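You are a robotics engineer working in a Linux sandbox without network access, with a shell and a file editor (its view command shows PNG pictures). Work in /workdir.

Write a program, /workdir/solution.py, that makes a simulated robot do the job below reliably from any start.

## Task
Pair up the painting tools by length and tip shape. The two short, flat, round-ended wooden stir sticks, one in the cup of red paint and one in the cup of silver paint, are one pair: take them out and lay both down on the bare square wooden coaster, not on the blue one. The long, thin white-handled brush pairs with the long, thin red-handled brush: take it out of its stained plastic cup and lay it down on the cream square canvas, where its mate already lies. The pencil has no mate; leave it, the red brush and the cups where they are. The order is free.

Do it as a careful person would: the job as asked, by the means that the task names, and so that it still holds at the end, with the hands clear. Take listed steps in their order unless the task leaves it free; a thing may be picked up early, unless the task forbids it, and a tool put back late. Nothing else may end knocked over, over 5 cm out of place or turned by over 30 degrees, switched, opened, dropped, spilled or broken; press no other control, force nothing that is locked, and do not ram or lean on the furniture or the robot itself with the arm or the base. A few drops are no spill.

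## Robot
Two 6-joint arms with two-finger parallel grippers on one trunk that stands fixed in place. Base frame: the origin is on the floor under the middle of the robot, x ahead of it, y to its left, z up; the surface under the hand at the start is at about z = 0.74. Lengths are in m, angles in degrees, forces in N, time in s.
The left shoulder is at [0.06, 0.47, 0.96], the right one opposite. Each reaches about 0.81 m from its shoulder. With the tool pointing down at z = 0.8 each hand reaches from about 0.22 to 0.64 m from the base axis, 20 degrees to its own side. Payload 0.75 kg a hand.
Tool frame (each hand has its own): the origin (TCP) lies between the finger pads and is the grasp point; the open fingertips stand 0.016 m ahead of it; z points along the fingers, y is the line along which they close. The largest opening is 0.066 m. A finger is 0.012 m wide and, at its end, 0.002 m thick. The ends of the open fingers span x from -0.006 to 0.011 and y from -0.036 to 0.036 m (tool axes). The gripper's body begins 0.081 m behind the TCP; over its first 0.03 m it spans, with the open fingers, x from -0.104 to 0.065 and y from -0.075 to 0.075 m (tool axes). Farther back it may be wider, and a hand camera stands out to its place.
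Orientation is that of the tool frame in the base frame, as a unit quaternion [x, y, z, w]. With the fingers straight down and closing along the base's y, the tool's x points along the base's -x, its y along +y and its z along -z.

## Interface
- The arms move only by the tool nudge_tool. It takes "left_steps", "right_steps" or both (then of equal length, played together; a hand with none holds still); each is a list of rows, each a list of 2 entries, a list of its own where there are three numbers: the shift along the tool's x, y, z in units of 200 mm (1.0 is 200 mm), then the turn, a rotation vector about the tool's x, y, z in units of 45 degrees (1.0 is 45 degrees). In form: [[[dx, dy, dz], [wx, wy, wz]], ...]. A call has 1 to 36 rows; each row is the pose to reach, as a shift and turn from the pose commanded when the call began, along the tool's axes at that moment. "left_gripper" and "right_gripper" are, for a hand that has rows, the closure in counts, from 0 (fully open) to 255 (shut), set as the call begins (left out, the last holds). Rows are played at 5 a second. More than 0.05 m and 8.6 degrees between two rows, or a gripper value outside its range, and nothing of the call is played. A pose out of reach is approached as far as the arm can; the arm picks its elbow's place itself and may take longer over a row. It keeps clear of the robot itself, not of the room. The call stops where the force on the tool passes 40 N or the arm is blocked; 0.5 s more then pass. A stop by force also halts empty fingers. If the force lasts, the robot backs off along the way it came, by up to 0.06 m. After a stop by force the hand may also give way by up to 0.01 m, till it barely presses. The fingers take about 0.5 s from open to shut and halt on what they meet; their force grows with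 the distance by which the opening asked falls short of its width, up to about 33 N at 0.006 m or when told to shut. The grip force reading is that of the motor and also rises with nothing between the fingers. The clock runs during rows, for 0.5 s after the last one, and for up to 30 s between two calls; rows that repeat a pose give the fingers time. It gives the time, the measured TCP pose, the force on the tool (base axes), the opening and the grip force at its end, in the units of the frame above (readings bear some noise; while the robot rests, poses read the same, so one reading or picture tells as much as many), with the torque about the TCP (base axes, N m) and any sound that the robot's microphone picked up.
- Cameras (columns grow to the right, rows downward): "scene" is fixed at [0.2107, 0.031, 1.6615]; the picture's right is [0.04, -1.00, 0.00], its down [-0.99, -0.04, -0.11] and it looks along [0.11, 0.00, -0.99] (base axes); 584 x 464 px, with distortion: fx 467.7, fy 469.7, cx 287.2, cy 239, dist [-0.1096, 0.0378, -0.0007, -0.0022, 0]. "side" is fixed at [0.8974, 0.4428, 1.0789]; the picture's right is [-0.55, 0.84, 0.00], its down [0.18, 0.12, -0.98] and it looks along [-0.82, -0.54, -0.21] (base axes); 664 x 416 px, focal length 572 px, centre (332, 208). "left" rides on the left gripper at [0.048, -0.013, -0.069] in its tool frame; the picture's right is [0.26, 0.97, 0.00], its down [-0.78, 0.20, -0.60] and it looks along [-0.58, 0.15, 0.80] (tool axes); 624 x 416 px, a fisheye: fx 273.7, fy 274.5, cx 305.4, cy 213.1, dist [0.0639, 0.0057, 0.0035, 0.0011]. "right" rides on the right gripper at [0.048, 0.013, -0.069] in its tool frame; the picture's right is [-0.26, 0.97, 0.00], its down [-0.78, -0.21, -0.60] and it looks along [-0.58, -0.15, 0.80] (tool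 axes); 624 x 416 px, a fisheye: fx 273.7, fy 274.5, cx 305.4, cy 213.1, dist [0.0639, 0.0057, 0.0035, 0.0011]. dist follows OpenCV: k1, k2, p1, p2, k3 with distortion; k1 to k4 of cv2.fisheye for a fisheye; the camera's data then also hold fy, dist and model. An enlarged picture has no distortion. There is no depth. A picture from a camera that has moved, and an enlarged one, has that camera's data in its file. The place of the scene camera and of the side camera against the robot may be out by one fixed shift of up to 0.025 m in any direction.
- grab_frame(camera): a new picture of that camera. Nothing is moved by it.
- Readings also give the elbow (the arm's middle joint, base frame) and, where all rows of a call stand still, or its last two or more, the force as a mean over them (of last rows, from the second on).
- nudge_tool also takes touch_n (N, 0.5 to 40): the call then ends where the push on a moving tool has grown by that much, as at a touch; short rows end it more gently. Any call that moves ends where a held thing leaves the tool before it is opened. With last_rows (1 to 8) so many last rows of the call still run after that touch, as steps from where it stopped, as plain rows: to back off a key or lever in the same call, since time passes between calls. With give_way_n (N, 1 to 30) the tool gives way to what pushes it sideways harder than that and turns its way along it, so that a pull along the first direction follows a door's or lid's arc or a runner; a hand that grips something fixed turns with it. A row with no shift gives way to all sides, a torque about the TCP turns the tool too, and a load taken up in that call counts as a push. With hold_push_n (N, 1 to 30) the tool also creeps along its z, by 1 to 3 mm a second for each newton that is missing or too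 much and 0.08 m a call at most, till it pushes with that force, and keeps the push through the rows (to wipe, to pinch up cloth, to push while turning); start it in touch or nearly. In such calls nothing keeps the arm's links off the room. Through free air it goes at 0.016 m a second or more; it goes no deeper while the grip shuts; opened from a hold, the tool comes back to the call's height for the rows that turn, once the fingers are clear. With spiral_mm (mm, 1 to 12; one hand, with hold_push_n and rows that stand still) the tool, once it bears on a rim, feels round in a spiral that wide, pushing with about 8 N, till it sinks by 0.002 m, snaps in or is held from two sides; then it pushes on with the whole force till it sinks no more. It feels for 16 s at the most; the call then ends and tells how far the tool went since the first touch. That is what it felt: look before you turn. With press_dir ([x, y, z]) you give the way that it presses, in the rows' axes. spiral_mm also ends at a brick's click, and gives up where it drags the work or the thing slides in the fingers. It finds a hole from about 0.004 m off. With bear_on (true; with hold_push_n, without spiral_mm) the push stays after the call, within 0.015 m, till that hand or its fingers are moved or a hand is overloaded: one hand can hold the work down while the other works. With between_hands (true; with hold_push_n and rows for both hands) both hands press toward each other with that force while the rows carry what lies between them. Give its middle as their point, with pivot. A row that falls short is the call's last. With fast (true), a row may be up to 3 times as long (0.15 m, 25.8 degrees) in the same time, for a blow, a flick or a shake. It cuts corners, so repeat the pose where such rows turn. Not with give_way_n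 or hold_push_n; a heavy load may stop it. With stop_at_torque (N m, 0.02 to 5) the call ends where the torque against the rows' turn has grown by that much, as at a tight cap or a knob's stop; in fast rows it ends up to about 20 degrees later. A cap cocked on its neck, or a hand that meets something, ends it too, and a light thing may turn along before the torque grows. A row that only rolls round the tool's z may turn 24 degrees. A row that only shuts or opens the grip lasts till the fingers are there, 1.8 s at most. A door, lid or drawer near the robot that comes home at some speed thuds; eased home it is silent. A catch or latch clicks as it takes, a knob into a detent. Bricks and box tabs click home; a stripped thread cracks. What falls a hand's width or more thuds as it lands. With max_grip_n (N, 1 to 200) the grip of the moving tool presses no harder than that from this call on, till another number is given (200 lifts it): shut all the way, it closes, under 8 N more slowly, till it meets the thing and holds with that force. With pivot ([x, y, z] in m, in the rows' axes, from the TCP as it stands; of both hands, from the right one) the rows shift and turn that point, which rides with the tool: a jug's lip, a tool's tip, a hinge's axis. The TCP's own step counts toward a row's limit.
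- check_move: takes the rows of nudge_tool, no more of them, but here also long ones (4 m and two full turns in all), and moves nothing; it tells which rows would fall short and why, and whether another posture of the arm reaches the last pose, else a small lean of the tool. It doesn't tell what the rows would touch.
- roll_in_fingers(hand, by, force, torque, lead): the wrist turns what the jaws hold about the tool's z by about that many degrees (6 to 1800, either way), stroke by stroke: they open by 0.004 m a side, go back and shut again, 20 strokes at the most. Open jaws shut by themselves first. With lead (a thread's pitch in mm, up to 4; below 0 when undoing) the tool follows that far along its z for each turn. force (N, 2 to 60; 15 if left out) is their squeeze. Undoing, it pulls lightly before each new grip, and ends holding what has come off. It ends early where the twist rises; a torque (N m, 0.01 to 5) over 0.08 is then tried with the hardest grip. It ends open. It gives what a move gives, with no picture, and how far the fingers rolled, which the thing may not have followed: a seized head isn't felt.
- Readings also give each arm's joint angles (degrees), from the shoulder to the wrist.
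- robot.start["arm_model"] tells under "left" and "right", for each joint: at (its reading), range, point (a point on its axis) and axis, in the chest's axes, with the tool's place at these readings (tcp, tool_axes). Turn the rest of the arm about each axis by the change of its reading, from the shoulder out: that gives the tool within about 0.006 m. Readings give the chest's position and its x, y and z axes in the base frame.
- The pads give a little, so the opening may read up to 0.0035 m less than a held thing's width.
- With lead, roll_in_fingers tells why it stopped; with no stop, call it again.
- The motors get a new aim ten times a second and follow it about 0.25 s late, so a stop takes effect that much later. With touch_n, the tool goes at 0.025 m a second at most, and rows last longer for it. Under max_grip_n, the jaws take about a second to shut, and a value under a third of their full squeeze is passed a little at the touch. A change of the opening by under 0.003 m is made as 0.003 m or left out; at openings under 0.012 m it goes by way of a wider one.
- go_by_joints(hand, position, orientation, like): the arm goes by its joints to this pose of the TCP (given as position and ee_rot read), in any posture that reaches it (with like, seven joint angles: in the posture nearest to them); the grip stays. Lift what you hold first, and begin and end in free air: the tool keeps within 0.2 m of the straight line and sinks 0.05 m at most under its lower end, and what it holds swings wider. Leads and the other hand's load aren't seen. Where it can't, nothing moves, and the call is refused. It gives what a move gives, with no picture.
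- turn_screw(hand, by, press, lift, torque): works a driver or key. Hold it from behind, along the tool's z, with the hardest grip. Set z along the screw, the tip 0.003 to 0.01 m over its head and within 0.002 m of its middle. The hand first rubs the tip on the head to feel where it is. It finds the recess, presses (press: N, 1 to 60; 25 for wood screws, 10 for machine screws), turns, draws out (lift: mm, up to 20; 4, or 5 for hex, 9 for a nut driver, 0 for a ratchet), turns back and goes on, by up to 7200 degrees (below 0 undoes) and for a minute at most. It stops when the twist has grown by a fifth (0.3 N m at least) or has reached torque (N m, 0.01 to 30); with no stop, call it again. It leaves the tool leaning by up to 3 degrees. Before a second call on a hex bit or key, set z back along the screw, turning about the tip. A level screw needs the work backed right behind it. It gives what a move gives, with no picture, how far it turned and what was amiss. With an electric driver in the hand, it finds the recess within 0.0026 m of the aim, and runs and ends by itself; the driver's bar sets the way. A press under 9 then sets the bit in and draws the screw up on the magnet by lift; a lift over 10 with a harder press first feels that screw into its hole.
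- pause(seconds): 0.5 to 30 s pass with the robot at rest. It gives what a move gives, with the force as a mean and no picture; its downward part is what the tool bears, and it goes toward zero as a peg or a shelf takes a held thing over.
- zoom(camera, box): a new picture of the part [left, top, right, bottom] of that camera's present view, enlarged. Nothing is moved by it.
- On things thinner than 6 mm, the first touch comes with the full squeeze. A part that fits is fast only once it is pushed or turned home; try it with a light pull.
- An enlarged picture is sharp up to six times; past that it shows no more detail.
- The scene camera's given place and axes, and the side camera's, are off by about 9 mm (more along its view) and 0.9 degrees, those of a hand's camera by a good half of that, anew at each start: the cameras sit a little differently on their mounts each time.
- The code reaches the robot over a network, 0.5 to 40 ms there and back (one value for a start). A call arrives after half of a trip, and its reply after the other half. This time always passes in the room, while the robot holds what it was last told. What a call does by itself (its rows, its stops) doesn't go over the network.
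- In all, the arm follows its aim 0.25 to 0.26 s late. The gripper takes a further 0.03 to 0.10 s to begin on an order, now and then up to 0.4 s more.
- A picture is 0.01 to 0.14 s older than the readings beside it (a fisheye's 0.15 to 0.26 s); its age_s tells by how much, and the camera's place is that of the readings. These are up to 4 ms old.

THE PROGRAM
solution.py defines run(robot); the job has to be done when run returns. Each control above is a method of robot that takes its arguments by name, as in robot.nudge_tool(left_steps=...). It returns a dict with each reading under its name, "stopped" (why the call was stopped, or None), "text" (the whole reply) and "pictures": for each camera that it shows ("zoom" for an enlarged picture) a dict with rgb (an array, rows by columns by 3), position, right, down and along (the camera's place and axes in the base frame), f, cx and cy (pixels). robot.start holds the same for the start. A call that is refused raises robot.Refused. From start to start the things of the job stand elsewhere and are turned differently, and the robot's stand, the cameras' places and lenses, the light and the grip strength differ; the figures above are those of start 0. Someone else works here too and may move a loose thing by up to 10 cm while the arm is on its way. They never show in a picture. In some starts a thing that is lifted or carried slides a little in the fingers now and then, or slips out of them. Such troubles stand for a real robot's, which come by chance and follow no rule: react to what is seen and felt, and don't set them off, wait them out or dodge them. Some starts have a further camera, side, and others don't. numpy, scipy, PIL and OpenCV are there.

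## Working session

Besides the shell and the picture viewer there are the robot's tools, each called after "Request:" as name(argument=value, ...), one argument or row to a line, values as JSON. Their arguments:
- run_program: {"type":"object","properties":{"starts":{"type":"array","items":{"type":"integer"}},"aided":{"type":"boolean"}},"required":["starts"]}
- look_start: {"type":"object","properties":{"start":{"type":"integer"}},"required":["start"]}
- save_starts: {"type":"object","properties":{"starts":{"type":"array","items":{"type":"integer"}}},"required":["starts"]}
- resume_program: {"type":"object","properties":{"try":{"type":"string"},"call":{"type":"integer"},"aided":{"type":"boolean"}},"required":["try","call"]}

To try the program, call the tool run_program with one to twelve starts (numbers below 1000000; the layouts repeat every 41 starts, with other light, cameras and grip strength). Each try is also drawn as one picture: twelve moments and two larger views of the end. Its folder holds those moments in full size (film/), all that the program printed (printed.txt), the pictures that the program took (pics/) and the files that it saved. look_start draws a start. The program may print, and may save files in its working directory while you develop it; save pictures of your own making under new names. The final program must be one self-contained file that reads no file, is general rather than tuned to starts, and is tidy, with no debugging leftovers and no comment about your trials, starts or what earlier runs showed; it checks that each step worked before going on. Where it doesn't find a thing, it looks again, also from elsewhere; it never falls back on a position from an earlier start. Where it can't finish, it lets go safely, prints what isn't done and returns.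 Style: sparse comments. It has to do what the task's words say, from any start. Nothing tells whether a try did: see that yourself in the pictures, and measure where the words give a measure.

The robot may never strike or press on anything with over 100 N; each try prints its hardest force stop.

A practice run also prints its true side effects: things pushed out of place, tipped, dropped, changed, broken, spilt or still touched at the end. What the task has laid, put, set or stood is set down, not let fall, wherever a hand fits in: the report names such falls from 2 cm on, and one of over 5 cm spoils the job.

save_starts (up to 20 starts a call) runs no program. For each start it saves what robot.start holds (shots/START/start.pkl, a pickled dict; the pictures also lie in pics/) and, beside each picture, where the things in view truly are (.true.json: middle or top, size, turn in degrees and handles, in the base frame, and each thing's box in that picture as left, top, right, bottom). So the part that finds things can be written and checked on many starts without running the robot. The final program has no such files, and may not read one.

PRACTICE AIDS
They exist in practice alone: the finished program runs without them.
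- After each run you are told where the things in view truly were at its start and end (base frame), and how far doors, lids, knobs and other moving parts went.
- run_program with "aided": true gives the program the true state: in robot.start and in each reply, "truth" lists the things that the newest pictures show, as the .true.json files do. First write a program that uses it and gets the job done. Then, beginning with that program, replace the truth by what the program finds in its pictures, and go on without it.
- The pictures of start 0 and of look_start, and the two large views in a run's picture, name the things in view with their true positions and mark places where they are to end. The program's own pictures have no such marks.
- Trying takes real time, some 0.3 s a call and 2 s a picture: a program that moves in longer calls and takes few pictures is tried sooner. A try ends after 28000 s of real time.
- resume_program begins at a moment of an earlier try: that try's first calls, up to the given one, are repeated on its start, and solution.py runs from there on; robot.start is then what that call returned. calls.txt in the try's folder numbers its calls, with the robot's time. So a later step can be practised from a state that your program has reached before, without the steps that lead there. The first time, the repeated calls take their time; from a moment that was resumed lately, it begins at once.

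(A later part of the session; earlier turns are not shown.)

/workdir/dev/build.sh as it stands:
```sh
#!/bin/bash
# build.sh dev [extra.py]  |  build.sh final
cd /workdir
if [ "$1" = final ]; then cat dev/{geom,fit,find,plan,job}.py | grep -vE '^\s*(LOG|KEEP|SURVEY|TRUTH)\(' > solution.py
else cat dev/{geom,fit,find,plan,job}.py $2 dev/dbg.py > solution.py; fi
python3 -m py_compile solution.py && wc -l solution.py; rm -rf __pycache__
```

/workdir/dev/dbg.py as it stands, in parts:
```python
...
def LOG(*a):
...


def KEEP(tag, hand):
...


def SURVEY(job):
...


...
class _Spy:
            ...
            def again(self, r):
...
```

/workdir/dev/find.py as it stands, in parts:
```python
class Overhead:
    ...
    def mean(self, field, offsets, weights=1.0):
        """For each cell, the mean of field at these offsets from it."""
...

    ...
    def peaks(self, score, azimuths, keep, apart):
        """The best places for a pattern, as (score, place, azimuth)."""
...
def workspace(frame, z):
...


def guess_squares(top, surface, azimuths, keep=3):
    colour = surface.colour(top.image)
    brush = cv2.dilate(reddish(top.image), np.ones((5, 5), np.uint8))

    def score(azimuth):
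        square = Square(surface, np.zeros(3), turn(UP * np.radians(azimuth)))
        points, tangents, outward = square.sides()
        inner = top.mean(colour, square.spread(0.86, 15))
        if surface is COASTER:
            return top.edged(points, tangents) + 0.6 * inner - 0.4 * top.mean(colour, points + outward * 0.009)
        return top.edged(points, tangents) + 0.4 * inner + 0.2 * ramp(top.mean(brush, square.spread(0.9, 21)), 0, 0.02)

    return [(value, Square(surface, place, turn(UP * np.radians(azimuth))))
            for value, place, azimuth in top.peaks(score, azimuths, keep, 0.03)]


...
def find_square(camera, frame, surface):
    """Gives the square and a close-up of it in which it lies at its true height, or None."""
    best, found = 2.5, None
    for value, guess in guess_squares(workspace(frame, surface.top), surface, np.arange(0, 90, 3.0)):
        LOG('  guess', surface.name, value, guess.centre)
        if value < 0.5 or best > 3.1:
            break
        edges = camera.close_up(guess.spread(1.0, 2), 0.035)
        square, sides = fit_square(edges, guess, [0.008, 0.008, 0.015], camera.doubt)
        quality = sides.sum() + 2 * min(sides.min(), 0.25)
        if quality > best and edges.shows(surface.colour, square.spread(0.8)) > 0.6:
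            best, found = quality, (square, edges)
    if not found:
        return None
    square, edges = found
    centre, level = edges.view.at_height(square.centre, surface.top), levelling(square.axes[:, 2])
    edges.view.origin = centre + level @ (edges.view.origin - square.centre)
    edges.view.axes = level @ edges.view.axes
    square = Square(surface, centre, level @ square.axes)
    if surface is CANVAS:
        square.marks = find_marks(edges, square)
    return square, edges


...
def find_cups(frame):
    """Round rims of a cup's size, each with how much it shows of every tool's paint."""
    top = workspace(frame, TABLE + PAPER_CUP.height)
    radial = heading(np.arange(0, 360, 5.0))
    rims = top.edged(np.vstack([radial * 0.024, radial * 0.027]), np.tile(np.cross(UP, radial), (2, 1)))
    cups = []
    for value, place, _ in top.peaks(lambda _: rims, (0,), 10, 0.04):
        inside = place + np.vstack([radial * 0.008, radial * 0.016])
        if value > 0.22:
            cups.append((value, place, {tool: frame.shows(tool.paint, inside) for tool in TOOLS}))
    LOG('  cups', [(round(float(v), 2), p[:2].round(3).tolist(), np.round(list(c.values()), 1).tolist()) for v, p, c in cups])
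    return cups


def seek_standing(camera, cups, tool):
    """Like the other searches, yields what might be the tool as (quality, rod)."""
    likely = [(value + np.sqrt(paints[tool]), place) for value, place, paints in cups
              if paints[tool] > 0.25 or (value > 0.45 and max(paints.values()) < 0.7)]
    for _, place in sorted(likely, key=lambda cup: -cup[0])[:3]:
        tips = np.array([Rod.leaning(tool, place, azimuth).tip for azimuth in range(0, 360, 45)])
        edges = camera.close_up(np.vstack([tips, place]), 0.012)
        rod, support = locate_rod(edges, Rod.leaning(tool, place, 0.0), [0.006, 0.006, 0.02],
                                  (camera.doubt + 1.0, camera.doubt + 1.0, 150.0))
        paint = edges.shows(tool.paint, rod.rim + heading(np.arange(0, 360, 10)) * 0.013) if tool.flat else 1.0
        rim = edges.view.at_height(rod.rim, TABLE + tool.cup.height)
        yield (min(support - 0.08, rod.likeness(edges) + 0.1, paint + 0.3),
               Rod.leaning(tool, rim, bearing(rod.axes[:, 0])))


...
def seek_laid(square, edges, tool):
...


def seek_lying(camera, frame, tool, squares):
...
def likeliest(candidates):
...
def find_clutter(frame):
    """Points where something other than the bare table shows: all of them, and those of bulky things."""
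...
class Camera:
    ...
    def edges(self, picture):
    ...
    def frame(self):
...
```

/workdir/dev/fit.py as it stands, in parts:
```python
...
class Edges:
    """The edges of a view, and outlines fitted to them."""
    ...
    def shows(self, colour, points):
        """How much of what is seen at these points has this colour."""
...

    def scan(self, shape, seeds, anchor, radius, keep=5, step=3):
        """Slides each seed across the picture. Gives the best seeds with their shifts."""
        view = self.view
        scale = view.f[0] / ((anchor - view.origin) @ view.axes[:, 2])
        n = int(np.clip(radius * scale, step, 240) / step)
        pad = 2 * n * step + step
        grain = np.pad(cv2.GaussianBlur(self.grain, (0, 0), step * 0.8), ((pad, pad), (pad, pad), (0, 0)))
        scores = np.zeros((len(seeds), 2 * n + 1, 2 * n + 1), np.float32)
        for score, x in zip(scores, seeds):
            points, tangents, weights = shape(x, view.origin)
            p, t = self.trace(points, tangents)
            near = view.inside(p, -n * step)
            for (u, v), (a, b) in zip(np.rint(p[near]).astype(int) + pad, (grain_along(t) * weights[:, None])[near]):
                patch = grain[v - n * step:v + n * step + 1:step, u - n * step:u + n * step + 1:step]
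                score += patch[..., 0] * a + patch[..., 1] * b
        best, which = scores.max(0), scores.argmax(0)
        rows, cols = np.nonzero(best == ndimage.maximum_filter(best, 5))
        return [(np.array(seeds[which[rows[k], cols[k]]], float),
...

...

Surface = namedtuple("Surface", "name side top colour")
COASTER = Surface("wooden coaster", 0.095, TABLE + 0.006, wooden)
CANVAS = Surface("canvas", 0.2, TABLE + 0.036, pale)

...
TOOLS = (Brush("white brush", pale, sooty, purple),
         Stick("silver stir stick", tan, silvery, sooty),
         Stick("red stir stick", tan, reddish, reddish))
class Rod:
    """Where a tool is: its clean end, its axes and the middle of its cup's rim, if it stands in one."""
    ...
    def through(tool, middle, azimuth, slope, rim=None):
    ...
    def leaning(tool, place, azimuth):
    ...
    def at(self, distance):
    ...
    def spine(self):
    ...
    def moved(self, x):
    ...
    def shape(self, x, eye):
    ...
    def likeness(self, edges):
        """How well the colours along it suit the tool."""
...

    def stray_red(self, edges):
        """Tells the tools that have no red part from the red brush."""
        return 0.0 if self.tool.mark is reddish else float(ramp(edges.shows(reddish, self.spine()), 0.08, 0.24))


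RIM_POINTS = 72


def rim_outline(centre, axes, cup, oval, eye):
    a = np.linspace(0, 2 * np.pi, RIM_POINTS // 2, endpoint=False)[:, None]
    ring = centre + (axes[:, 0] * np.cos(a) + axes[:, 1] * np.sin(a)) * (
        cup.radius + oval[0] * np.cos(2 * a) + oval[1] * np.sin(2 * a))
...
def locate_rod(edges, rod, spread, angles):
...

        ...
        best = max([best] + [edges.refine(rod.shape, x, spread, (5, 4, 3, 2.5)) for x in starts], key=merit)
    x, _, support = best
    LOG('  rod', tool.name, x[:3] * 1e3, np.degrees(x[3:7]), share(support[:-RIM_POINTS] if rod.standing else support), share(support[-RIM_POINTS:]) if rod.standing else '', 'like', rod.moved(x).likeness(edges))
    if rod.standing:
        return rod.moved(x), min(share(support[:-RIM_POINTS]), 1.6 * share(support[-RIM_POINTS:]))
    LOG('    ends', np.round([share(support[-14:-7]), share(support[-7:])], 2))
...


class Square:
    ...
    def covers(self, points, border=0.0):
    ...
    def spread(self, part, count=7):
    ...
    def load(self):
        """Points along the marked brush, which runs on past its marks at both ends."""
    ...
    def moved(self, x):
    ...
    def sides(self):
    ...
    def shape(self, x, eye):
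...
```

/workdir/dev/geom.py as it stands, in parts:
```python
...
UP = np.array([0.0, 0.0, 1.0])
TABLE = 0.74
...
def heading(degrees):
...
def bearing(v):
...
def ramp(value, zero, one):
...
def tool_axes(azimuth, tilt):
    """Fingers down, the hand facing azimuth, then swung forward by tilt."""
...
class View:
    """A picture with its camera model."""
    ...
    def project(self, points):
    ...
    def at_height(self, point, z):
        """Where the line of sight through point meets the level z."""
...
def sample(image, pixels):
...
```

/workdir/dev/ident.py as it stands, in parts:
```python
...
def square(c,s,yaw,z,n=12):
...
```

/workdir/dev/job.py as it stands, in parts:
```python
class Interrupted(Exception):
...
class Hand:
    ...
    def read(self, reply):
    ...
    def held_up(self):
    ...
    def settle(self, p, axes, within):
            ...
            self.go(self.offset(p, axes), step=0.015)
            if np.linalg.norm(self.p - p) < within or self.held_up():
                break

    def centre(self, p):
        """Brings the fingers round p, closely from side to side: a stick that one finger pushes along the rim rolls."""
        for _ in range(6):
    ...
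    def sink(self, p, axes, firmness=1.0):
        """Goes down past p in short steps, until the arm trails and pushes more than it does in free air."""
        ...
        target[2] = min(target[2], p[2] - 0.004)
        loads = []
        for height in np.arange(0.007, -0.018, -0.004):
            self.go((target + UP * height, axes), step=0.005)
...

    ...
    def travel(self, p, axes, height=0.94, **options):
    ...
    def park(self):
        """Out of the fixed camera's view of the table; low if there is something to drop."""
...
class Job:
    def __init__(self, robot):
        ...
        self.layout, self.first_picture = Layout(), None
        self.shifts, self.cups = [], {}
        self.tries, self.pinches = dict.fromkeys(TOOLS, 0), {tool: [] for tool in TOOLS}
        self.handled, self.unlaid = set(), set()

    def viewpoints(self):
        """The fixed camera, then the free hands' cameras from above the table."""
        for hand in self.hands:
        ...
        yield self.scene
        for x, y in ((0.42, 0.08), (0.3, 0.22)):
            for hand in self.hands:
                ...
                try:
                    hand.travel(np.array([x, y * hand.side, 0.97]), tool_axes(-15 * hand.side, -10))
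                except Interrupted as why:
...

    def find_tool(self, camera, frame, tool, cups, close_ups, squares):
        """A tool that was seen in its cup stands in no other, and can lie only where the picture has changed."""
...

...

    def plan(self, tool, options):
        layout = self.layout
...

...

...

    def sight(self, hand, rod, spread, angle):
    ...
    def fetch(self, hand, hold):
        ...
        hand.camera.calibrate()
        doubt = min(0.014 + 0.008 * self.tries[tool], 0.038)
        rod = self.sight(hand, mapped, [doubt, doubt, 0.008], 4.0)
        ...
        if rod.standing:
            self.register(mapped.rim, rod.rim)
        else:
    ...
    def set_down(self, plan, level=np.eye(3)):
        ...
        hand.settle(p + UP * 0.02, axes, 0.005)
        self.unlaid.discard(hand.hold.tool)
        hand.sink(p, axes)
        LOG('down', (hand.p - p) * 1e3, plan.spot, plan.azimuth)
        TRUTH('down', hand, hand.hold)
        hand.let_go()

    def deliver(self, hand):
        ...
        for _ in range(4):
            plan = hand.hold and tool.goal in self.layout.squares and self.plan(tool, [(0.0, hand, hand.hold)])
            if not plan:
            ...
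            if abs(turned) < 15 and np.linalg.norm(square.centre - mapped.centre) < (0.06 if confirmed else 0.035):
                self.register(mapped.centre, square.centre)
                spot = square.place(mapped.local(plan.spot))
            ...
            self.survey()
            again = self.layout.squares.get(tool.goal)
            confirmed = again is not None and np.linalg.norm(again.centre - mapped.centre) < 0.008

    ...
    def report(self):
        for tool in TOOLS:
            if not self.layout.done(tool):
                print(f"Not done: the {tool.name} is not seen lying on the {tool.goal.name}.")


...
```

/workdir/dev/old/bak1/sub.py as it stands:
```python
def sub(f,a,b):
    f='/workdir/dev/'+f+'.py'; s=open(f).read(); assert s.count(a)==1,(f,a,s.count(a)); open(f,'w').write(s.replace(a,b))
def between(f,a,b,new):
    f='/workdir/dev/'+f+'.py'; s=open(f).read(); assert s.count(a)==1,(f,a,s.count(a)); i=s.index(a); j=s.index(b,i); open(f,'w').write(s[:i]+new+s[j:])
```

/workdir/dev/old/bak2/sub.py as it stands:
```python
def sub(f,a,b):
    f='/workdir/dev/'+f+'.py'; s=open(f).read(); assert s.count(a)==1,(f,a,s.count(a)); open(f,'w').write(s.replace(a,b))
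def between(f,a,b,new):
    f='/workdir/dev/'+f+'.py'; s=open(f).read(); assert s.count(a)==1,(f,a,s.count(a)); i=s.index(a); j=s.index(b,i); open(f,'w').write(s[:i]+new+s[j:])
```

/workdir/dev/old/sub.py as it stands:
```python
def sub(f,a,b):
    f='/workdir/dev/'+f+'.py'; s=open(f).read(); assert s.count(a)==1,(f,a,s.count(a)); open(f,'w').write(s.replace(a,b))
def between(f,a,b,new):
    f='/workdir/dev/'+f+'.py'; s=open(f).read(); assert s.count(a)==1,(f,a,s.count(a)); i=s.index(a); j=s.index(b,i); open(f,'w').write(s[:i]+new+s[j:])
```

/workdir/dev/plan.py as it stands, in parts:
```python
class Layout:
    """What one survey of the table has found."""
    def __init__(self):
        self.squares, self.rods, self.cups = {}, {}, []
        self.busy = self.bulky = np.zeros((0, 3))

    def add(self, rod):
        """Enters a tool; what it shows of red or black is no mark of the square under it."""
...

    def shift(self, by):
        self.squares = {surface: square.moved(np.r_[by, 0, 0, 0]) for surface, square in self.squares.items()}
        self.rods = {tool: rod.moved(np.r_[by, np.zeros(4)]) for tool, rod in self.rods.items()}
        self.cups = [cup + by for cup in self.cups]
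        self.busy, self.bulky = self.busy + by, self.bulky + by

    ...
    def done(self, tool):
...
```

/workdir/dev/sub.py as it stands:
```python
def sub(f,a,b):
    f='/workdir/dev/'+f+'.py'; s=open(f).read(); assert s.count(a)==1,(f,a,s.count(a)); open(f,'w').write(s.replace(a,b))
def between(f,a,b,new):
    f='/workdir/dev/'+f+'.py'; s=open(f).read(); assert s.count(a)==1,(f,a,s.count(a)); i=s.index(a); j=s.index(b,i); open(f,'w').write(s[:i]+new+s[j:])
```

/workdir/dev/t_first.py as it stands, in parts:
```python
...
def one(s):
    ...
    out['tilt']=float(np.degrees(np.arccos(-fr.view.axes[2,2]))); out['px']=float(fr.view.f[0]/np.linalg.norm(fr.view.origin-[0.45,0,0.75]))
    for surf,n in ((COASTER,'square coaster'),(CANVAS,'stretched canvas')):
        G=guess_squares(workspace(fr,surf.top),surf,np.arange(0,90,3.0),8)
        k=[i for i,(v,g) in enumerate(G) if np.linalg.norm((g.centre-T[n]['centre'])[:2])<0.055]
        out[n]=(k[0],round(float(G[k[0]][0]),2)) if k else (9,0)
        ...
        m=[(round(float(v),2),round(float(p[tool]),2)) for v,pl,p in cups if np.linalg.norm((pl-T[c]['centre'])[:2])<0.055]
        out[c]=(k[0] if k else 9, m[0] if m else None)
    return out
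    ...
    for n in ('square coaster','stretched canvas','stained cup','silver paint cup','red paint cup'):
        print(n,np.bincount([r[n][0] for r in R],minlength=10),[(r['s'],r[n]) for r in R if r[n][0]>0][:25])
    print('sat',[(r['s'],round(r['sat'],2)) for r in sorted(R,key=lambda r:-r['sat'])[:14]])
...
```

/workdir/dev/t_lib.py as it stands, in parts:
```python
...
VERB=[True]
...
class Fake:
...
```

```bash
cd /workdir && cat > /tmp/e1.py <<'E'
exec(open('/workdir/dev/sub.py').read())
# fit
sub('fit','''    def scan(self, shape, seeds''','''    def roughness(self, points):
        p = self.view.project(points)
        return float(np.median(np.hypot(*(np.linalg.norm(sample(g, p), axis=-1) for g in (self.gx, self.gy)))))

    def glares(self, points):
        """Where the picture is so overexposed that a white thing has no edge."""
        return sample(self.view.rgb, self.view.project(points)).min(-1) > 246

    def scan(self, shape, seeds''')
sub('fit','''Surface = namedtuple("Surface", "name side top colour")
COASTER = Surface("wooden coaster", 0.095, TABLE + 0.006, wooden)
CANVAS = Surface("canvas", 0.2, TABLE + 0.036, pale)''','''Surface = namedtuple("Surface", "name side top colour roughness")
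COASTER = Surface("wooden coaster", 0.095, TABLE + 0.006, wooden, 0.02)
CANVAS = Surface("canvas", 0.2, TABLE + 0.036, pale, np.inf)''')
between('fit','    def stray_red(self, edges):','\n\nRIM_POINTS','''    def stray_red(self, edges):
        """Red where the tool has none, on it or past its painted end, marks the red brush."""
        line = self.spine()
        if self.tool.mark is reddish:
            line = self.at(np.r_[self.tool.clean, self.tool.length + np.linspace(0.006, 0.02, 6)])
        return float(ramp(edges.shows(reddish, line), 0.08, 0.24))

    def runs_along(self, other):
        return (not self.standing and not other.standing and abs(self.axes[:, 0] @ other.axes[:, 0]) > 0.97
                and np.linalg.norm((other.spine() - self.middle)[:, :2], axis=1).min() < 0.025)
''')
sub('fit','''    x, _, support = best
''','''    x, _, support = best
    if rod.standing and tool.handle is pale:
        support[edges.glares(rod.shape(x, eye)[0]) & (support < 0.5)] = np.nan
''')
# find
sub('find','''    best, found = 2.5, None
    for value, guess in guess_squares(workspace(frame, surface.top), surface, np.arange(0, 90, 3.0)):
        LOG('  guess', surface.name, value, guess.centre)
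        if value < 0.5 or best > 3.1:''','''    best, found = 2.9, None
    for value, guess in guess_squares(workspace(frame, surface.top), surface, np.arange(0, 90, 3.0), 5):
        LOG('  guess', surface.name, value, guess.centre)
        if value < 0.5 or best > 3.4:''')
sub('find','''        quality = sides.sum() + 2 * min(sides.min(), 0.25)
        if quality > best and edges.shows(surface.colour, square.spread(0.8)) > 0.6:''','''        quality, inner = sides.sum() + 2 * min(sides.min(), 0.25), square.spread(0.8, 11)
        if quality > best and edges.shows(surface.colour, inner) > 0.6 and edges.roughness(inner) < surface.roughness:''')
sub('find','def guess_squares(top, surface, azimuths, keep=3):','def guess_squares(top, surface, azimuths, keep):')
between('find','    cups = []\n    for value, place','    LOG(\'  cups\'','''    cups = []
    for value, place, _ in top.peaks(lambda _: rims, (0,), 20, 0.04):
        inside = place + np.vstack([radial * 0.008, radial * 0.016])
        cups.append((value, place, {tool: max(frame.shows(tool.paint, inside - UP * depth) for depth in (0.0, 0.045))
                                    for tool in TOOLS}))
''')
between('find','def seek_standing(','        tips = ','''def rank_cups(cups, tool):
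    scores = [(value + 0.6 * np.sqrt(paints[tool]) - 0.3 * (max(paints.values()) - paints[tool]), place)
              for value, place, paints in cups]
    return sorted(scores, key=itemgetter(0), reverse=True)


def seek_standing(camera, cups, tool):
    """Like the other searches, yields what might be the tool as (quality, rod)."""
    for _, place in rank_cups(cups, tool)[:4]:
''')
sub('find','''        yield (min(support - 0.08, rod.likeness(edges) + 0.1, paint + 0.3),
               Rod.leaning(tool, rim, bearing(rod.axes[:, 0])))''','''        yield min(support * np.sqrt(rod.likeness(edges)), paint + 0.3), Rod.leaning(tool, rim, bearing(rod.axes[:, 0]))''')
E
python3 /tmp/e1.py && python3 - <<'E'
s=open('/workdir/dev/t_first.py').read()
s=s.replace("    for surf,n in ((COASTER,'square coaster'),(CANVAS,'stretched canvas')):\n        G=","    for surf,n in ((COASTER,'square coaster'),(CANVAS,'stretched canvas')):\n        out[n]=(0,0); continue\n        G=")
s=s.replace("        out[c]=(k[0] if k else 9, m[0] if m else None)","""        ring=np.array(T[c]['centre'])+UP*0.03+heading(np.arange(0,360,10))*0.05
        dark=(sample(fr.image,fr.view.project(ring)).max(-1)<0.5).mean()
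        out[c]=(min(k[0],9) if k else 9, m[0] if m else None, round(float(R[k[0]][0]-max(r[0] for i,r in enumerate(R) if i!=k[0])),2) if k else None) if dark<0.08 else (0,None,None)""")
s=s.replace("if r[n][0]>0][:25])","if r[n][0]>0][:25], 'n',sum(r[n][1] is not None for r in R),'margins',sorted(r[n][2] for r in R if len(r[n])>2 and r[n][2] is not None)[:8])")
open('/workdir/dev/t_cups.py','w').write(s)
E
OMP_NUM_THREADS=1 python3 dev/t_cups.py | sed -n 3,5p
```

```text
stained cup [150   0   0   0   0   0   0   0   0   0] [] n 121 margins [0.18, 0.21, 0.24, 0.24, 0.24, 0.27, 0.28, 0.31]
silver paint cup [149   1   0   0   0   0   0   0   0   0] [(88, (1, (0.59, 0.97), -0.03))] n 76 margins [-0.03, 0.02, 0.02, 0.02, 0.02, 0.03, 0.04, 0.05]
red paint cup [150   0   0   0   0   0   0   0   0   0] [] n 112 margins [0.39, 0.4, 0.4, 0.42, 0.42, 0.42, 0.43, 0.43]
```

```bash
cd /workdir && cat > /tmp/e2.py <<'E'
exec(open('/workdir/dev/sub.py').read())
sub('fit','''    if rod.standing and tool.handle is pale:
        support[edges.glares(rod.shape(x, eye)[0]) & (support < 0.5)] = np.nan
''','''    if rod.standing and tool.handle is pale:
        washed = edges.glares(rod.shape(x, eye)[0]) & (support < 0.5)
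        support[np.flatnonzero(washed[:-RIM_POINTS])] = np.nan
''')
sub('plan','''        self.busy = self.bulky = np.zeros((0, 3))
''','''        self.busy = self.bulky = np.zeros((0, 3))
        self.by_hand, self.unseen = set(), set()
''')
between('plan','    def shift(self, by):','        self.cups = [cup + by','''    def recall(self, earlier):
        """The squares and the tools laid on them stay where they were while they are out of sight."""
        self.unseen = {tool for tool in earlier.rods if tool not in self.rods and earlier.done(tool)}
        self.by_hand |= earlier.by_hand - self.squares.keys() - self.rods.keys()
        self.squares = {**earlier.squares, **self.squares}
        self.rods.update({tool: earlier.rods[tool] for tool in self.unseen})

    def shift(self, by):
        """Moves all that the fixed camera has found."""
        for things in (self.squares, self.rods):
            things.update({key: things[key].moved(np.r_[by, np.zeros(4)]) for key in things.keys() - self.by_hand})
''')
sub('job','''        loads = []
        for height in np.arange(0.007, -0.018, -0.004):''','''        loads = []
        for height in np.arange(0.007, -0.03, -0.004):''')
sub('job','''or self.held_up():
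                break

    def let_go''','''or self.held_up():
                return
        raise Interrupted("the fingers feel nothing under them")

    def let_go''')
sub('job','''        for x, y in ((0.42, 0.08), (0.3, 0.22)):''','''        for x, y, tilt in ((0.46, 0.1, 12), (0.3, 0.22, -10), (0.42, 0.03, -6), (0.46, 0.28, 8)):''')
sub('job','''hand.travel(np.array([x, y * hand.side, 0.97]), tool_axes(-15 * hand.side, -10))''','''hand.travel(np.array([x, y * hand.side, 0.99]), tool_axes(-15 * hand.side, tilt))''')
between('job','    def find_tool(self','    def plan(self','''    def find_tool(self, camera, frame, tool, cups, close_ups, layout):
        """A tool that was seen in its cup stands in no other, and can lie only where the picture has changed."""
        squares, rods = {**self.layout.squares, **layout.squares}, {**self.layout.rods, **layout.rods}
        if tool in self.cups:
            cups = [cup for cup in cups if np.linalg.norm((cup[1] - self.cups[tool])[:2]) < 0.14]
            if camera is self.scene:
                frame.changed = ramp(np.abs(frame.image - self.first_picture).max(-1), 0.04, 0.12)

        def credible(rod):
            """It is no part of another kind of tool, and only a camera that sees its square says if it is on it."""
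            if any(rod.runs_along(other) for other in rods.values() if other.tool.flat != tool.flat):
                return False
            return tool.goal in close_ups or tool.goal not in squares or not squares[tool.goal].covers(rod.middle, 0.02)

        laid = seek_laid(*close_ups[tool.goal], tool) if tool in self.handled and tool.goal in close_ups else ()
        lying = (found for found in seek_lying(camera, frame, tool, squares.values()) if credible(found[1]))
        return likeliest(chain(laid, seek_standing(camera, cups, tool), lying))

    def look(self, camera, layout, wanted):
        """Adds to the layout what this camera shows of the things that it lacks."""
        frame, close_ups, before = camera.frame(), {}, {*layout.squares, *layout.rods}
        KEEP('survey', None)
        cups = find_cups(frame)
        for surface in (COASTER, CANVAS):
            if surface not in layout.squares or any(t.goal is surface and t not in layout.rods for t in wanted):
                found = find_square(camera, frame, surface)
                if found:
                    close_ups[surface] = found
                    layout.squares[surface] = found[0]
        if self.first_picture is None:
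            self.first_picture = frame.image
        if not len(layout.busy):
            layout.busy, layout.bulky = find_clutter(frame)
            layout.cups = [place for value, place, _ in cups if value > 0.45 and not any(
                square.covers(frame.view.at_height(place, square.centre[2])) for square in layout.squares.values())]
        for tool in wanted:
            rod = layout.rods.get(tool) or self.find_tool(camera, frame, tool, cups, close_ups, layout)
            if rod:
                layout.add(rod)
                if rod.standing:
                    self.cups[tool] = rod.rim
        if camera is not self.scene:
            layout.by_hand |= {*close_ups, *layout.rods.keys() - before}

    def survey(self):
        layout = Layout()
        for camera in self.viewpoints():
            held = [hand.hold.tool for hand in self.hands if hand.hold]
            wanted = [tool for tool in TOOLS if tool not in held]
            self.look(camera, layout, wanted)
            if all(tool.goal in layout.squares for tool in held) and (held or all(map(layout.knows, wanted))):
                break
        layout.cups += self.cups.values()
        layout.recall(self.layout)
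        self.layout = layout
        for hand in self.hands:
            hand.park()
        SURVEY(self)

    def register(self, thing, mapped, measured):
        """Moves the map, and the fixed camera with it, toward where a hand has found a thing."""
        if thing in self.layout.by_hand:
            return
        self.shifts.append(np.clip(self.scene.shift + (measured - mapped) * [1, 1, 0], -0.07, 0.07))
        usual = np.median(self.shifts, 0)
        by = usual + np.clip(self.shifts[-1] - usual, -0.015, 0.015) - self.scene.shift
        self.scene.shift = self.scene.shift + by
        self.cups = {tool: rim + by for tool, rim in self.cups.items()}
        self.layout.shift(by)
        LOG('register', (measured - mapped) * 1e3, self.scene.shift * 1e3)

''')
sub('job','self.register(mapped.rim, rod.rim)','self.register(tool, mapped.rim, rod.rim)')
sub('job','self.register(mapped.centre, square.centre)','self.register(tool.goal, mapped.centre, square.centre)')
sub('job','''        doubt = min(0.014 + 0.008 * self.tries[tool], 0.038)''','''        doubt = min(0.014 + 0.008 * self.tries[tool] + 0.006 * (not self.shifts), 0.038)''')
sub('job','''        self.unlaid.discard(hand.hold.tool)
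        hand.sink(p, axes)
''','''        self.unlaid.discard(hand.hold.tool)
        hand.sink(p, axes)
        self.layout.add(Rod.through(hand.hold.tool, plan.spot + UP * hand.hold.tool.half_thick, plan.azimuth, 0.0))
''')
sub('job','''            again = self.layout.squares.get(tool.goal)
            confirmed = again is not None and np.linalg.norm(again.centre - mapped.centre) < 0.008''','''            confirmed = np.linalg.norm(self.layout.squares[tool.goal].centre - mapped.centre) < 0.008''')
sub('job','''plan = hand.hold and tool.goal in self.layout.squares and self.plan(''','''plan = hand.hold and self.plan(''')
sub('job','''            if not self.layout.done(tool):
                print(f"Not done''','''            if not self.layout.done(tool) or tool in self.layout.unseen:
                print(f"Not done''')
E
python3 /tmp/e2.py && grep -n "def sink" -A12 dev/job.py && dev/build.sh dev
```

```text
89:    def sink(self, p, axes, firmness=1.0):
90-        """Goes down past p in short steps, until the arm trails and pushes more than it does in free air."""
91-        target, axes = self.offset(p, axes)
92-        target[2] = min(target[2], p[2] - 0.004)
93-        loads = []
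94-        for height in np.arange(0.007, -0.03, -0.004):
95-            self.go((target + UP * height, axes), step=0.005)
96-            loads.append((self.p[2] - self.aim[0][2]) / 0.003 + self.force[2] / 5)
97-            if loads[-1] - min(loads) > firmness or self.held_up():
98-                return
99-        raise Interrupted("the fingers feel nothing under them")
100-
101-    def let_go(self):
1704 solution.py
```

```bash
cd /workdir && cat > /tmp/e3.py <<'E'
exec(open('/workdir/dev/sub.py').read())
sub('job','''                found = find_square(camera, frame, surface)
                if found:
                    close_ups[surface] = found
                    layout.squares[surface] = found[0]
''','''                square, edges = find_square(camera, frame, surface)
                if square:
                    edges.view.origin = edges.view.origin + layout.squares.setdefault(surface, square).centre - square.centre
                    close_ups[surface] = layout.squares[surface], edges
''')
sub('job','layout.by_hand |= {*close_ups, *layout.rods.keys() - before}','layout.by_hand |= {*layout.squares, *layout.rods} - before')
sub('find','''    if not found:
        return None
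    square, edges = found''','''    if not found:
        return None, None
    square, edges = found''')
sub('find','lies at its true height, or None."""','lies at its true height."""')
E
python3 /tmp/e3.py && dev/build.sh dev && cat > /tmp/t2.py <<'E'
exec(open('dev/t_lib.py').read())
for r,i in (('024_start60',3),('031_start137',7),('024_start57',3)):
    L=pickle.load(open(f'runs/{r}/log.pkl','rb')); fr=Edges(View(L[0]['pic'])); cam=Fake([L[i]['pic']]); VERB[0]=False
    cups=find_cups(fr); VERB[0]=True
    print(r,[(round(float(v),2),p[:2]) for v,p in rank_cups(cups,TOOLS[0])[:3]]); q,rod=next(seek_standing(cam,cups,TOOLS[0])); print(q)
E
python3 /tmp/t2.py
```

```text
1704 solution.py
024_start60 [(0.86, array([0.512, 0.215])), (0.48, array([ 0.365, -0.045])), (0.4, array([0.343, 0.115]))]
  rod white brush [ 1.681  0.065 -0.385] [   0.604    0.218 -160.142    0.   ] 0.96 0.783 like 1.0
0.960489874726935
031_start137 [(0.84, array([0.552, 0.158])), (0.51, array([0.38 , 0.062])), (0.48, array([ 0.402, -0.098]))]
  rod white brush [1.059 4.506 3.378] [   0.416    0.129 -161.317    0.   ] 0.824 0.856 like 1.0
0.8235473052427424
024_start57 [(0.95, array([0.505, 0.165])), (0.47, array([ 0.363, -0.098])), (0.44, array([0.335, 0.065]))]
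  rod white brush [ 3.205  0.585 15.318] [   0.184    0.299 -160.557    0.   ] 0.919 0.837 like 1.0
0.919056118321604
```

Request:
run_program(
  starts=[137,206,106,126,87,148],
)

```text
start 137: the program ran to its end; ended at 413 s after 435 calls; force stops 0; side effects: none; picture: runs/032_start137/film.png
truly, at the start (base frame, m): red stir stick middle [0.346, 0.039, 0.791], turned -45.0 degrees; square coaster middle [0.571, -0.049, 0.743], turned 42.0 degrees; silver stir stick middle [0.383, -0.127, 0.791], turned 11.0 degrees; art brush middle [0.554, 0.158, 0.814], turned 110.0 degrees; stretched canvas middle [0.36, 0.25, 0.758], turned -90.0 degrees; silver paint cup middle [0.38, -0.11, 0.768], turned -90.0 degrees; pencil middle [0.35, -0.2, 0.744], turned -90.0 degrees; craft brush middle [0.397, 0.25, 0.78], turned -90.0 degrees; red paint cup middle [0.36, 0.05, 0.768], turned -30.0 degrees; sponge middle [0.545, -0.225, 0.756]; stained cup middle [0.53, 0.15, 0.771], turned -90.0 degrees; gold paint flip lid middle [0.582, 0.346, 0.836], turned to -0.0 degrees (shut 0.0, open 150.0); gold paint cap middle [0.582, 0.346, 0.824], turned -1.0 degrees; sanding block middle [0.645, -0.225, 0.755], turned -86.0 degrees; gold paint bottle middle [0.582, 0.346, 0.784], turned -1.0 degrees; pearl paint flip lid middle [0.607, 0.402, 0.836], turned to -0.0 degrees (shut 0.0, open 150.0)
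truly, at the end (base frame, m): red stir stick middle [0.564, -0.037, 0.747], turned -94.0 degrees; square coaster middle [0.57, -0.053, 0.743], turned 42.0 degrees; silver stir stick middle [0.574, -0.067, 0.747], turned -85.0 degrees; art brush middle [0.358, 0.211, 0.78], turned -90.0 degrees; stretched canvas middle [0.36, 0.25, 0.758], turned -90.0 degrees; black paint flip lid middle [0.505, -0.735, 0.836], turned to -0.0 degrees (shut 0.0, open 150.0); black paint cap middle [0.505, -0.735, 0.824], turned -115.0 degrees; white paint flip lid middle [0.551, -0.7, 0.836], turned to -0.0 degrees (shut 0.0, open 150.0); white paint cap middle [0.551, -0.7, 0.824], turned -101.0 degrees; black paint bottle middle [0.505, -0.735, 0.784], turned -115.0 degrees; blue paint flip lid middle [0.597, -0.665, 0.836], turned to -0.0 degrees (shut 0.0, open 150.0); kitchen scale tare button middle [0.508, -0.44, 0.759], slid to -0.0 (shut 0.0, open 0.002); blue paint cap middle [0.597, -0.665, 0.824], turned -87.0 degrees; white paint bottle middle [0.551, -0.7, 0.784], turned -101.0 degrees; round blank middle [0.555, -0.555, 0.743], turned -90.0 degrees; blue paint bottle middle [0.597, -0.665, 0.784], turned -87.0 degrees
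truly, parts that move: gold paint flip lid turns from 0 (shut) to 150 (open) degrees: -0 at the start, -0 to -0 on the way, -0 at the end; pearl paint flip lid turns from 0 (shut) to 150 (open) degrees: -0 at the start, -0 to -0 on the way, -0 at the end; kitchen scale tare button slides from 0 (shut) to 2 (open) mm: -0 at the start, -0 to -0 on the way, -0 at the end; blue paint flip lid turns from 0 (shut) to 150 (open) degrees: -0 at the start, -0 to -0 on the way, -0 at the end; black paint flip lid turns from 0 (shut) to 150 (open) degrees: -0 at the start, -0 to -0 on the way, -0 at the end; white paint flip lid turns from 0 (shut) to 150 (open) degrees: -0 at the start, -0 to -0 on the way, -0 at the end

start 206: the program ran to its end; ended at 445 s after 375 calls; force stops 1, the hardest at 40 N; side effects: none; picture: runs/032_start206/film.png
truly, at the start (base frame, m): red stir stick middle [0.296, 0.089, 0.791], turned -45.0 degrees; square coaster middle [0.572, -0.005, 0.743], turned -65.0 degrees; silver stir stick middle [0.333, -0.077, 0.791], turned 11.0 degrees; art brush middle [0.504, 0.208, 0.814], turned 110.0 degrees; stretched canvas middle [0.31, 0.3, 0.758], turned -90.0 degrees; gold paint flip lid middle [0.532, 0.396, 0.836], turned to -0.0 degrees (shut 0.0, open 150.0); gold paint cap middle [0.532, 0.396, 0.824], turned -1.0 degrees; silver paint cup middle [0.33, -0.06, 0.768], turned -90.0 degrees; craft brush middle [0.348, 0.3, 0.78], turned -90.0 degrees; stained cup middle [0.48, 0.2, 0.771], turned -90.0 degrees; pearl paint flip lid middle [0.557, 0.452, 0.836], turned to -0.0 degrees (shut 0.0, open 150.0); pearl paint cap middle [0.557, 0.452, 0.824], turned -5.0 degrees; gold paint bottle middle [0.532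, 0.396, 0.784], turned -1.0 degrees; pencil middle [0.3, -0.15, 0.744], turned -90.0 degrees; red paint cup middle [0.31, 0.1, 0.768], turned -30.0 degrees; pearl paint bottle middle [0.557, 0.452, 0.784], turned -5.0 degrees
truly, at the end (base frame, m): red stir stick middle [0.565, 0.007, 0.747], turned -67.0 degrees; square coaster middle [0.573, -0.003, 0.743], turned -65.0 degrees; silver stir stick middle [0.583, -0.014, 0.747], turned -69.0 degrees; art brush middle [0.314, 0.256, 0.78], turned -82.0 degrees; stretched canvas middle [0.31, 0.3, 0.758], turned -90.0 degrees; black paint flip lid middle [0.455, -0.685, 0.836], turned to -0.0 degrees (shut 0.0, open 150.0); black paint cap middle [0.455, -0.685, 0.824], turned -115.0 degrees; white paint flip lid middle [0.501, -0.65, 0.836], turned to -0.0 degrees (shut 0.0, open 150.0); white paint cap middle [0.501, -0.65, 0.824], turned -101.0 degrees; black paint bottle middle [0.455, -0.685, 0.784], turned -115.0 degrees; blue paint flip lid middle [0.547, -0.615, 0.836], turned to -0.0 degrees (shut 0.0, open 150.0); blue paint cap middle [0.547, -0.615, 0.824], turned -87.0 degrees; white paint bottle middle [0.501, -0.65, 0.784], turned -101.0 degrees; pearl paint flip lid middle [0.557, 0.452, 0.836], turned to -0.0 degrees (shut 0.0, open 150.0); gold paint flip lid middle [0.532, 0.396, 0.836], turned to -0.0 degrees (shut 0.0, open 150.0); pearl paint cap middle [0.557, 0.452, 0.824], turned -5.0 degrees
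truly, parts that move: gold paint flip lid turns from 0 (shut) to 150 (open) degrees: -0 at the start, -0 to -0 on the way, -0 at the end; pearl paint flip lid turns from 0 (shut) to 150 (open) degrees: -0 at the start, -0 to -0 on the way, -0 at the end; black paint flip lid turns from 0 (shut) to 150 (open) degrees: -0 at the start, -0 to -0 on the way, -0 at the end; white paint flip lid turns from 0 (shut) to 150 (open) degrees: -0 at the start, -0 to -0 on the way, -0 at the end; blue paint flip lid turns from 0 (shut) to 150 (open) degrees: -0 at the start, -0 to -0 on the way, -0 at the end; kitchen scale tare button slides from 0 (shut) to 2 (open) mm: -0 at the start, -0 to -0 on the way, -0 at the end; spinner switch turns from 9 (shut) to -9 (open) degrees: 9 at the start, 9 to 9 on the way, 9 at the end; heat tool switch turns from 9 (shut) to -9 (open) degrees: 9 at the start, 9 to 9 on the way, 9 at the end
silver stir stick: the arm fell short
right hand: the arm fell short
silver stir stick: stopped in row 6 (right hand): the force on the tool passed its limit at 40 N (the readings are from after the stop); the commanded pose is now the measured one
silver stir stick: it slipped out of the fingers
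silver stir stick: it is not where it was seen
silver stir stick: something is in the fingers' way

start 106: the program ran to its end; ended at 142 s after 95 calls; force stops 0; side effects: none; picture: runs/032_start106/film.png
truly, at the start (base frame, m): red stir stick middle [0.296, -0.011, 0.791], turned -45.0 degrees; square coaster middle [0.531, -0.135, 0.743], turned -120.0 degrees; silver stir stick middle [0.333, -0.177, 0.791], turned 11.0 degrees; art brush middle [0.504, 0.108, 0.814], turned 110.0 degrees; stretched canvas middle [0.31, 0.2, 0.758], turned -90.0 degrees; craft brush middle [0.348, 0.2, 0.78], turned -90.0 degrees; silver paint cup middle [0.33, -0.16, 0.768], turned -90.0 degrees; red paint cup middle [0.31, 0.0, 0.768], turned -30.0 degrees; stained cup middle [0.48, 0.1, 0.771], turned -90.0 degrees; gold paint flip lid middle [0.532, 0.296, 0.836], turned to -0.0 degrees (shut 0.0, open 150.0); pencil middle [0.3, -0.25, 0.744], turned -90.0 degrees; gold paint cap middle [0.532, 0.296, 0.824], turned -1.0 degrees; gold paint bottle middle [0.532, 0.296, 0.784], turned -1.0 degrees; sponge middle [0.495, -0.275, 0.756]; pearl paint flip lid middle [0.557, 0.352, 0.836], turned to -0.0 degrees (shut 0.0, open 150.0); pearl paint cap middle [0.557, 0.352, 0.824], turned -5.0 degrees
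truly, at the end (base frame, m): red stir stick middle [0.525, -0.121, 0.747], turned -101.0 degrees; square coaster middle [0.529, -0.129, 0.743], turned -121.0 degrees; silver stir stick middle [0.522, -0.144, 0.747], turned -105.0 degrees; art brush middle [0.295, 0.162, 0.78], turned 80.0 degrees; stretched canvas middle [0.31, 0.197, 0.758], turned -90.0 degrees; black paint flip lid middle [0.455, -0.785, 0.836], turned to -0.0 degrees (shut 0.0, open 150.0); kitchen scale tare button middle [0.458, -0.49, 0.759], slid to -0.0 (shut 0.0, open 0.002); black paint cap middle [0.455, -0.785, 0.824], turned -115.0 degrees; white paint flip lid middle [0.501, -0.75, 0.836], turned to -0.0 degrees (shut 0.0, open 150.0); white paint cap middle [0.501, -0.75, 0.824], turned -101.0 degrees; blue paint flip lid middle [0.547, -0.715, 0.836], turned to -0.0 degrees (shut 0.0, open 150.0); blue paint cap middle [0.547, -0.715, 0.824], turned -87.0 degrees; round blank middle [0.505, -0.605, 0.743], turned -90.0 degrees; black paint bottle middle [0.455, -0.785, 0.784], turned -115.0 degrees; white paint bottle middle [0.501, -0.75, 0.784], turned -101.0 degrees; kitchen scale middle [0.523, -0.445, 0.749], turned -90.0 degrees
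truly, parts that move: gold paint flip lid turns from 0 (shut) to 150 (open) degrees: -0 at the start, -0 to -0 on the way, -0 at the end; pearl paint flip lid turns from 0 (shut) to 150 (open) degrees: -0 at the start, -0 to -0 on the way, -0 at the end; black paint flip lid turns from 0 (shut) to 150 (open) degrees: -0 at the start, -0 to -0 on the way, -0 at the end; kitchen scale tare button slides from 0 (shut) to 2 (open) mm: -0 at the start, -0 to -0 on the way, -0 at the end; white paint flip lid turns from 0 (shut) to 150 (open) degrees: -0 at the start, -0 to -0 on the way, -0 at the end; blue paint flip lid turns from 0 (shut) to 150 (open) degrees: -0 at the start, -0 to -0 on the way, -0 at the end

start 126: the program ran to its end; ended at 143 s after 93 calls; force stops 0; side effects: none; picture: runs/032_start126/film.png
truly, at the start (base frame, m): red stir stick middle [0.346, -0.011, 0.791], turned -45.0 degrees; square coaster middle [0.564, -0.01, 0.743], turned -134.0 degrees; silver stir stick middle [0.383, -0.177, 0.791], turned 11.0 degrees; art brush middle [0.554, 0.108, 0.814], turned 110.0 degrees; stretched canvas middle [0.36, 0.2, 0.758], turned -90.0 degrees; craft brush middle [0.398, 0.2, 0.78], turned -90.0 degrees; gold paint flip lid middle [0.582, 0.296, 0.836], turned to -0.0 degrees (shut 0.0, open 150.0); gold paint cap middle [0.582, 0.296, 0.824], turned -1.0 degrees; stained cup middle [0.53, 0.1, 0.771], turned -90.0 degrees; red paint cup middle [0.36, 0.0, 0.768], turned -30.0 degrees; gold paint bottle middle [0.582, 0.296, 0.784], turned -1.0 degrees; pearl paint flip lid middle [0.607, 0.352, 0.836], turned to -0.0 degrees (shut 0.0, open 150.0); pearl paint cap middle [0.607, 0.352, 0.824], turned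 -5.0 degrees; silver paint cup middle [0.38, -0.16, 0.768], turned -90.0 degrees; pearl paint bottle middle [0.607, 0.352, 0.784], turned -5.0 degrees; pencil middle [0.35, -0.25, 0.744], turned -90.0 degrees
truly, at the end (base frame, m): red stir stick middle [0.575, -0.013, 0.747], turned -21.0 degrees; square coaster middle [0.566, -0.011, 0.743], turned -134.0 degrees; silver stir stick middle [0.553, -0.001, 0.747], turned -27.0 degrees; art brush middle [0.352, 0.155, 0.78], turned -91.0 degrees; stretched canvas middle [0.36, 0.197, 0.758], turned -90.0 degrees; black paint flip lid middle [0.505, -0.785, 0.836], turned to -0.0 degrees (shut 0.0, open 150.0); kitchen scale tare button middle [0.508, -0.49, 0.759], slid to -0.0 (shut 0.0, open 0.002); black paint cap middle [0.505, -0.785, 0.824], turned -115.0 degrees; white paint flip lid middle [0.551, -0.75, 0.836], turned to -0.0 degrees (shut 0.0, open 150.0); white paint cap middle [0.551, -0.75, 0.824], turned -101.0 degrees; blue paint flip lid middle [0.597, -0.715, 0.836], turned to -0.0 degrees (shut 0.0, open 150.0); black paint bottle middle [0.505, -0.785, 0.784], turned -115.0 degrees; round blank middle [0.555, -0.605, 0.743], turned -90.0 degrees; blue paint cap middle [0.597, -0.715, 0.824], turned -87.0 degrees; white paint bottle middle [0.551, -0.75, 0.784], turned -101.0 degrees; kitchen scale middle [0.573, -0.445, 0.749], turned -90.0 degrees
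truly, parts that move: gold paint flip lid turns from 0 (shut) to 150 (open) degrees: -0 at the start, -0 to -0 on the way, -0 at the end; pearl paint flip lid turns from 0 (shut) to 150 (open) degrees: -0 at the start, -0 to -0 on the way, -0 at the end; black paint flip lid turns from 0 (shut) to 150 (open) degrees: -0 at the start, -0 to -0 on the way, -0 at the end; kitchen scale tare button slides from 0 (shut) to 2 (open) mm: -0 at the start, -0 to -0 on the way, -0 at the end; white paint flip lid turns from 0 (shut) to 150 (open) degrees: -0 at the start, -0 to -0 on the way, -0 at the end; blue paint flip lid turns from 0 (shut) to 150 (open) degrees: -0 at the start, -0 to -0 on the way, -0 at the end

start 87: the program ran to its end; ended at 137 s after 89 calls; force stops 0; side effects: none; picture: runs/032_start87/film.png
truly, at the start (base frame, m): red stir stick middle [0.296, 0.039, 0.791], turned -45.0 degrees; square coaster middle [0.552, 0.038, 0.743], turned 1.0 degrees; silver stir stick middle [0.333, -0.127, 0.791], turned 11.0 degrees; art brush middle [0.504, 0.158, 0.814], turned 110.0 degrees; stretched canvas middle [0.31, 0.25, 0.758], turned -90.0 degrees; silver paint cup middle [0.33, -0.11, 0.768], turned -90.0 degrees; pencil middle [0.3, -0.2, 0.744], turned -90.0 degrees; red paint cup middle [0.31, 0.05, 0.768], turned -30.0 degrees; sponge middle [0.495, -0.225, 0.756]; craft brush middle [0.347, 0.25, 0.78], turned -90.0 degrees; stained cup middle [0.48, 0.15, 0.771], turned -90.0 degrees; sanding block middle [0.595, -0.225, 0.755], turned -86.0 degrees; gold paint flip lid middle [0.532, 0.346, 0.836], turned to -0.0 degrees (shut 0.0, open 150.0); gold paint cap middle [0.532, 0.346, 0.824], turned -1.0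 degrees; kitchen scale middle [0.523, -0.395, 0.749], turned -90.0 degrees; gold paint bottle middle [0.532, 0.346, 0.784], turned -1.0 degrees
truly, at the end (base frame, m): red stir stick middle [0.545, 0.059, 0.747], turned -84.0 degrees; square coaster middle [0.551, 0.037, 0.743], turned 1.0 degrees; silver stir stick middle [0.557, 0.023, 0.747], turned -64.0 degrees; art brush middle [0.31, 0.207, 0.78], turned -86.0 degrees; stretched canvas middle [0.31, 0.249, 0.758], turned -90.0 degrees; black paint flip lid middle [0.455, -0.735, 0.836], turned to -0.0 degrees (shut 0.0, open 150.0); black paint cap middle [0.455, -0.735, 0.824], turned -115.0 degrees; white paint flip lid middle [0.501, -0.7, 0.836], turned to -0.0 degrees (shut 0.0, open 150.0); white paint cap middle [0.501, -0.7, 0.824], turned -101.0 degrees; blue paint flip lid middle [0.547, -0.665, 0.836], turned to -0.0 degrees (shut 0.0, open 150.0); black paint bottle middle [0.455, -0.735, 0.784], turned -115.0 degrees; blue paint cap middle [0.547, -0.665, 0.824], turned -87.0 degrees; kitchen scale tare button middle [0.458, -0.44, 0.759], slid to -0.0 (shut 0.0, open 0.002); white paint bottle middle [0.501, -0.7, 0.784], turned -101.0 degrees; round blank middle [0.505, -0.555, 0.743], turned -90.0 degrees; blue paint bottle middle [0.547, -0.665, 0.784], turned -87.0 degrees
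truly, parts that move: gold paint flip lid turns from 0 (shut) to 150 (open) degrees: -0 at the start, -0 to -0 on the way, -0 at the end; black paint flip lid turns from 0 (shut) to 150 (open) degrees: -0 at the start, -0 to -0 on the way, -0 at the end; white paint flip lid turns from 0 (shut) to 150 (open) degrees: -0 at the start, -0 to -0 on the way, -0 at the end; blue paint flip lid turns from 0 (shut) to 150 (open) degrees: -0 at the start, -0 to -0 on the way, -0 at the end; kitchen scale tare button slides from 0 (shut) to 2 (open) mm: -0 at the start, -0 to -0 on the way, -0 at the end; pearl paint flip lid turns from 0 (shut) to 150 (open) degrees: -0 at the start, -0 to -0 on the way, -0 at the end

start 148: the program ran to its end; ended at 141 s after 93 calls; force stops 0; side effects: none; picture: runs/032_start148/film.png
truly, at the start (base frame, m): red stir stick middle [0.296, 0.039, 0.791], turned -45.0 degrees; square coaster middle [0.513, -0.023, 0.743], turned -91.0 degrees; silver stir stick middle [0.333, -0.127, 0.791], turned 11.0 degrees; art brush middle [0.504, 0.158, 0.814], turned 110.0 degrees; stretched canvas middle [0.31, 0.25, 0.758], turned -90.0 degrees; silver paint cup middle [0.33, -0.11, 0.768], turned -90.0 degrees; craft brush middle [0.348, 0.25, 0.78], turned -90.0 degrees; red paint cup middle [0.31, 0.05, 0.768], turned -30.0 degrees; pencil middle [0.3, -0.2, 0.744], turned -90.0 degrees; gold paint flip lid middle [0.532, 0.346, 0.836], turned to -0.0 degrees (shut 0.0, open 150.0); gold paint cap middle [0.532, 0.346, 0.824], turned -1.0 degrees; stained cup middle [0.48, 0.15, 0.771], turned -90.0 degrees; pearl paint flip lid middle [0.557, 0.402, 0.836], turned to -0.0 degrees (shut 0.0, open 150.0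); gold paint bottle middle [0.532, 0.346, 0.784], turned -1.0 degrees; pearl paint cap middle [0.557, 0.402, 0.824], turned -5.0 degrees; sponge middle [0.495, -0.225, 0.756]
truly, at the end (base frame, m): red stir stick middle [0.51, -0.008, 0.747], turned -107.0 degrees; square coaster middle [0.512, -0.017, 0.743], turned -91.0 degrees; silver stir stick middle [0.506, -0.032, 0.747], turned -95.0 degrees; art brush middle [0.32, 0.207, 0.78], turned 93.0 degrees; stretched canvas middle [0.31, 0.25, 0.758], turned -90.0 degrees; black paint flip lid middle [0.455, -0.735, 0.836], turned to -0.0 degrees (shut 0.0, open 150.0); black paint cap middle [0.455, -0.735, 0.824], turned -115.0 degrees; white paint flip lid middle [0.501, -0.7, 0.836], turned to -0.0 degrees (shut 0.0, open 150.0); white paint cap middle [0.501, -0.7, 0.824], turned -101.0 degrees; blue paint flip lid middle [0.547, -0.665, 0.836], turned to -0.0 degrees (shut 0.0, open 150.0); black paint bottle middle [0.455, -0.735, 0.784], turned -115.0 degrees; blue paint cap middle [0.547, -0.665, 0.824], turned -87.0 degrees; kitchen scale tare button middle [0.458, -0.44, 0.759], slid to -0.0 (shut 0.0, open 0.002); white paint bottle middle [0.501, -0.7, 0.784], turned -101.0 degrees; round blank middle [0.505, -0.555, 0.743], turned -90.0 degrees; pearl paint flip lid middle [0.557, 0.402, 0.836], turned to -0.0 degrees (shut 0.0, open 150.0)
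truly, parts that move: gold paint flip lid turns from 0 (shut) to 150 (open) degrees: -0 at the start, -0 to -0 on the way, -0 at the end; pearl paint flip lid turns from 0 (shut) to 150 (open) degrees: -0 at the start, -0 to -0 on the way, -0 at the end; blue paint flip lid turns from 0 (shut) to 150 (open) degrees: -0 at the start, -0 to -0 on the way, -0 at the end; kitchen scale tare button slides from 0 (shut) to 2 (open) mm: -0 at the start, -0 to -0 on the way, -0 at the end; white paint flip lid turns from 0 (shut) to 150 (open) degrees: -0 at the start, -0 to -0 on the way, -0 at the end; black paint flip lid turns from 0 (shut) to 150 (open) degrees: -0 at the start, -0 to -0 on the way, -0 at the end
```

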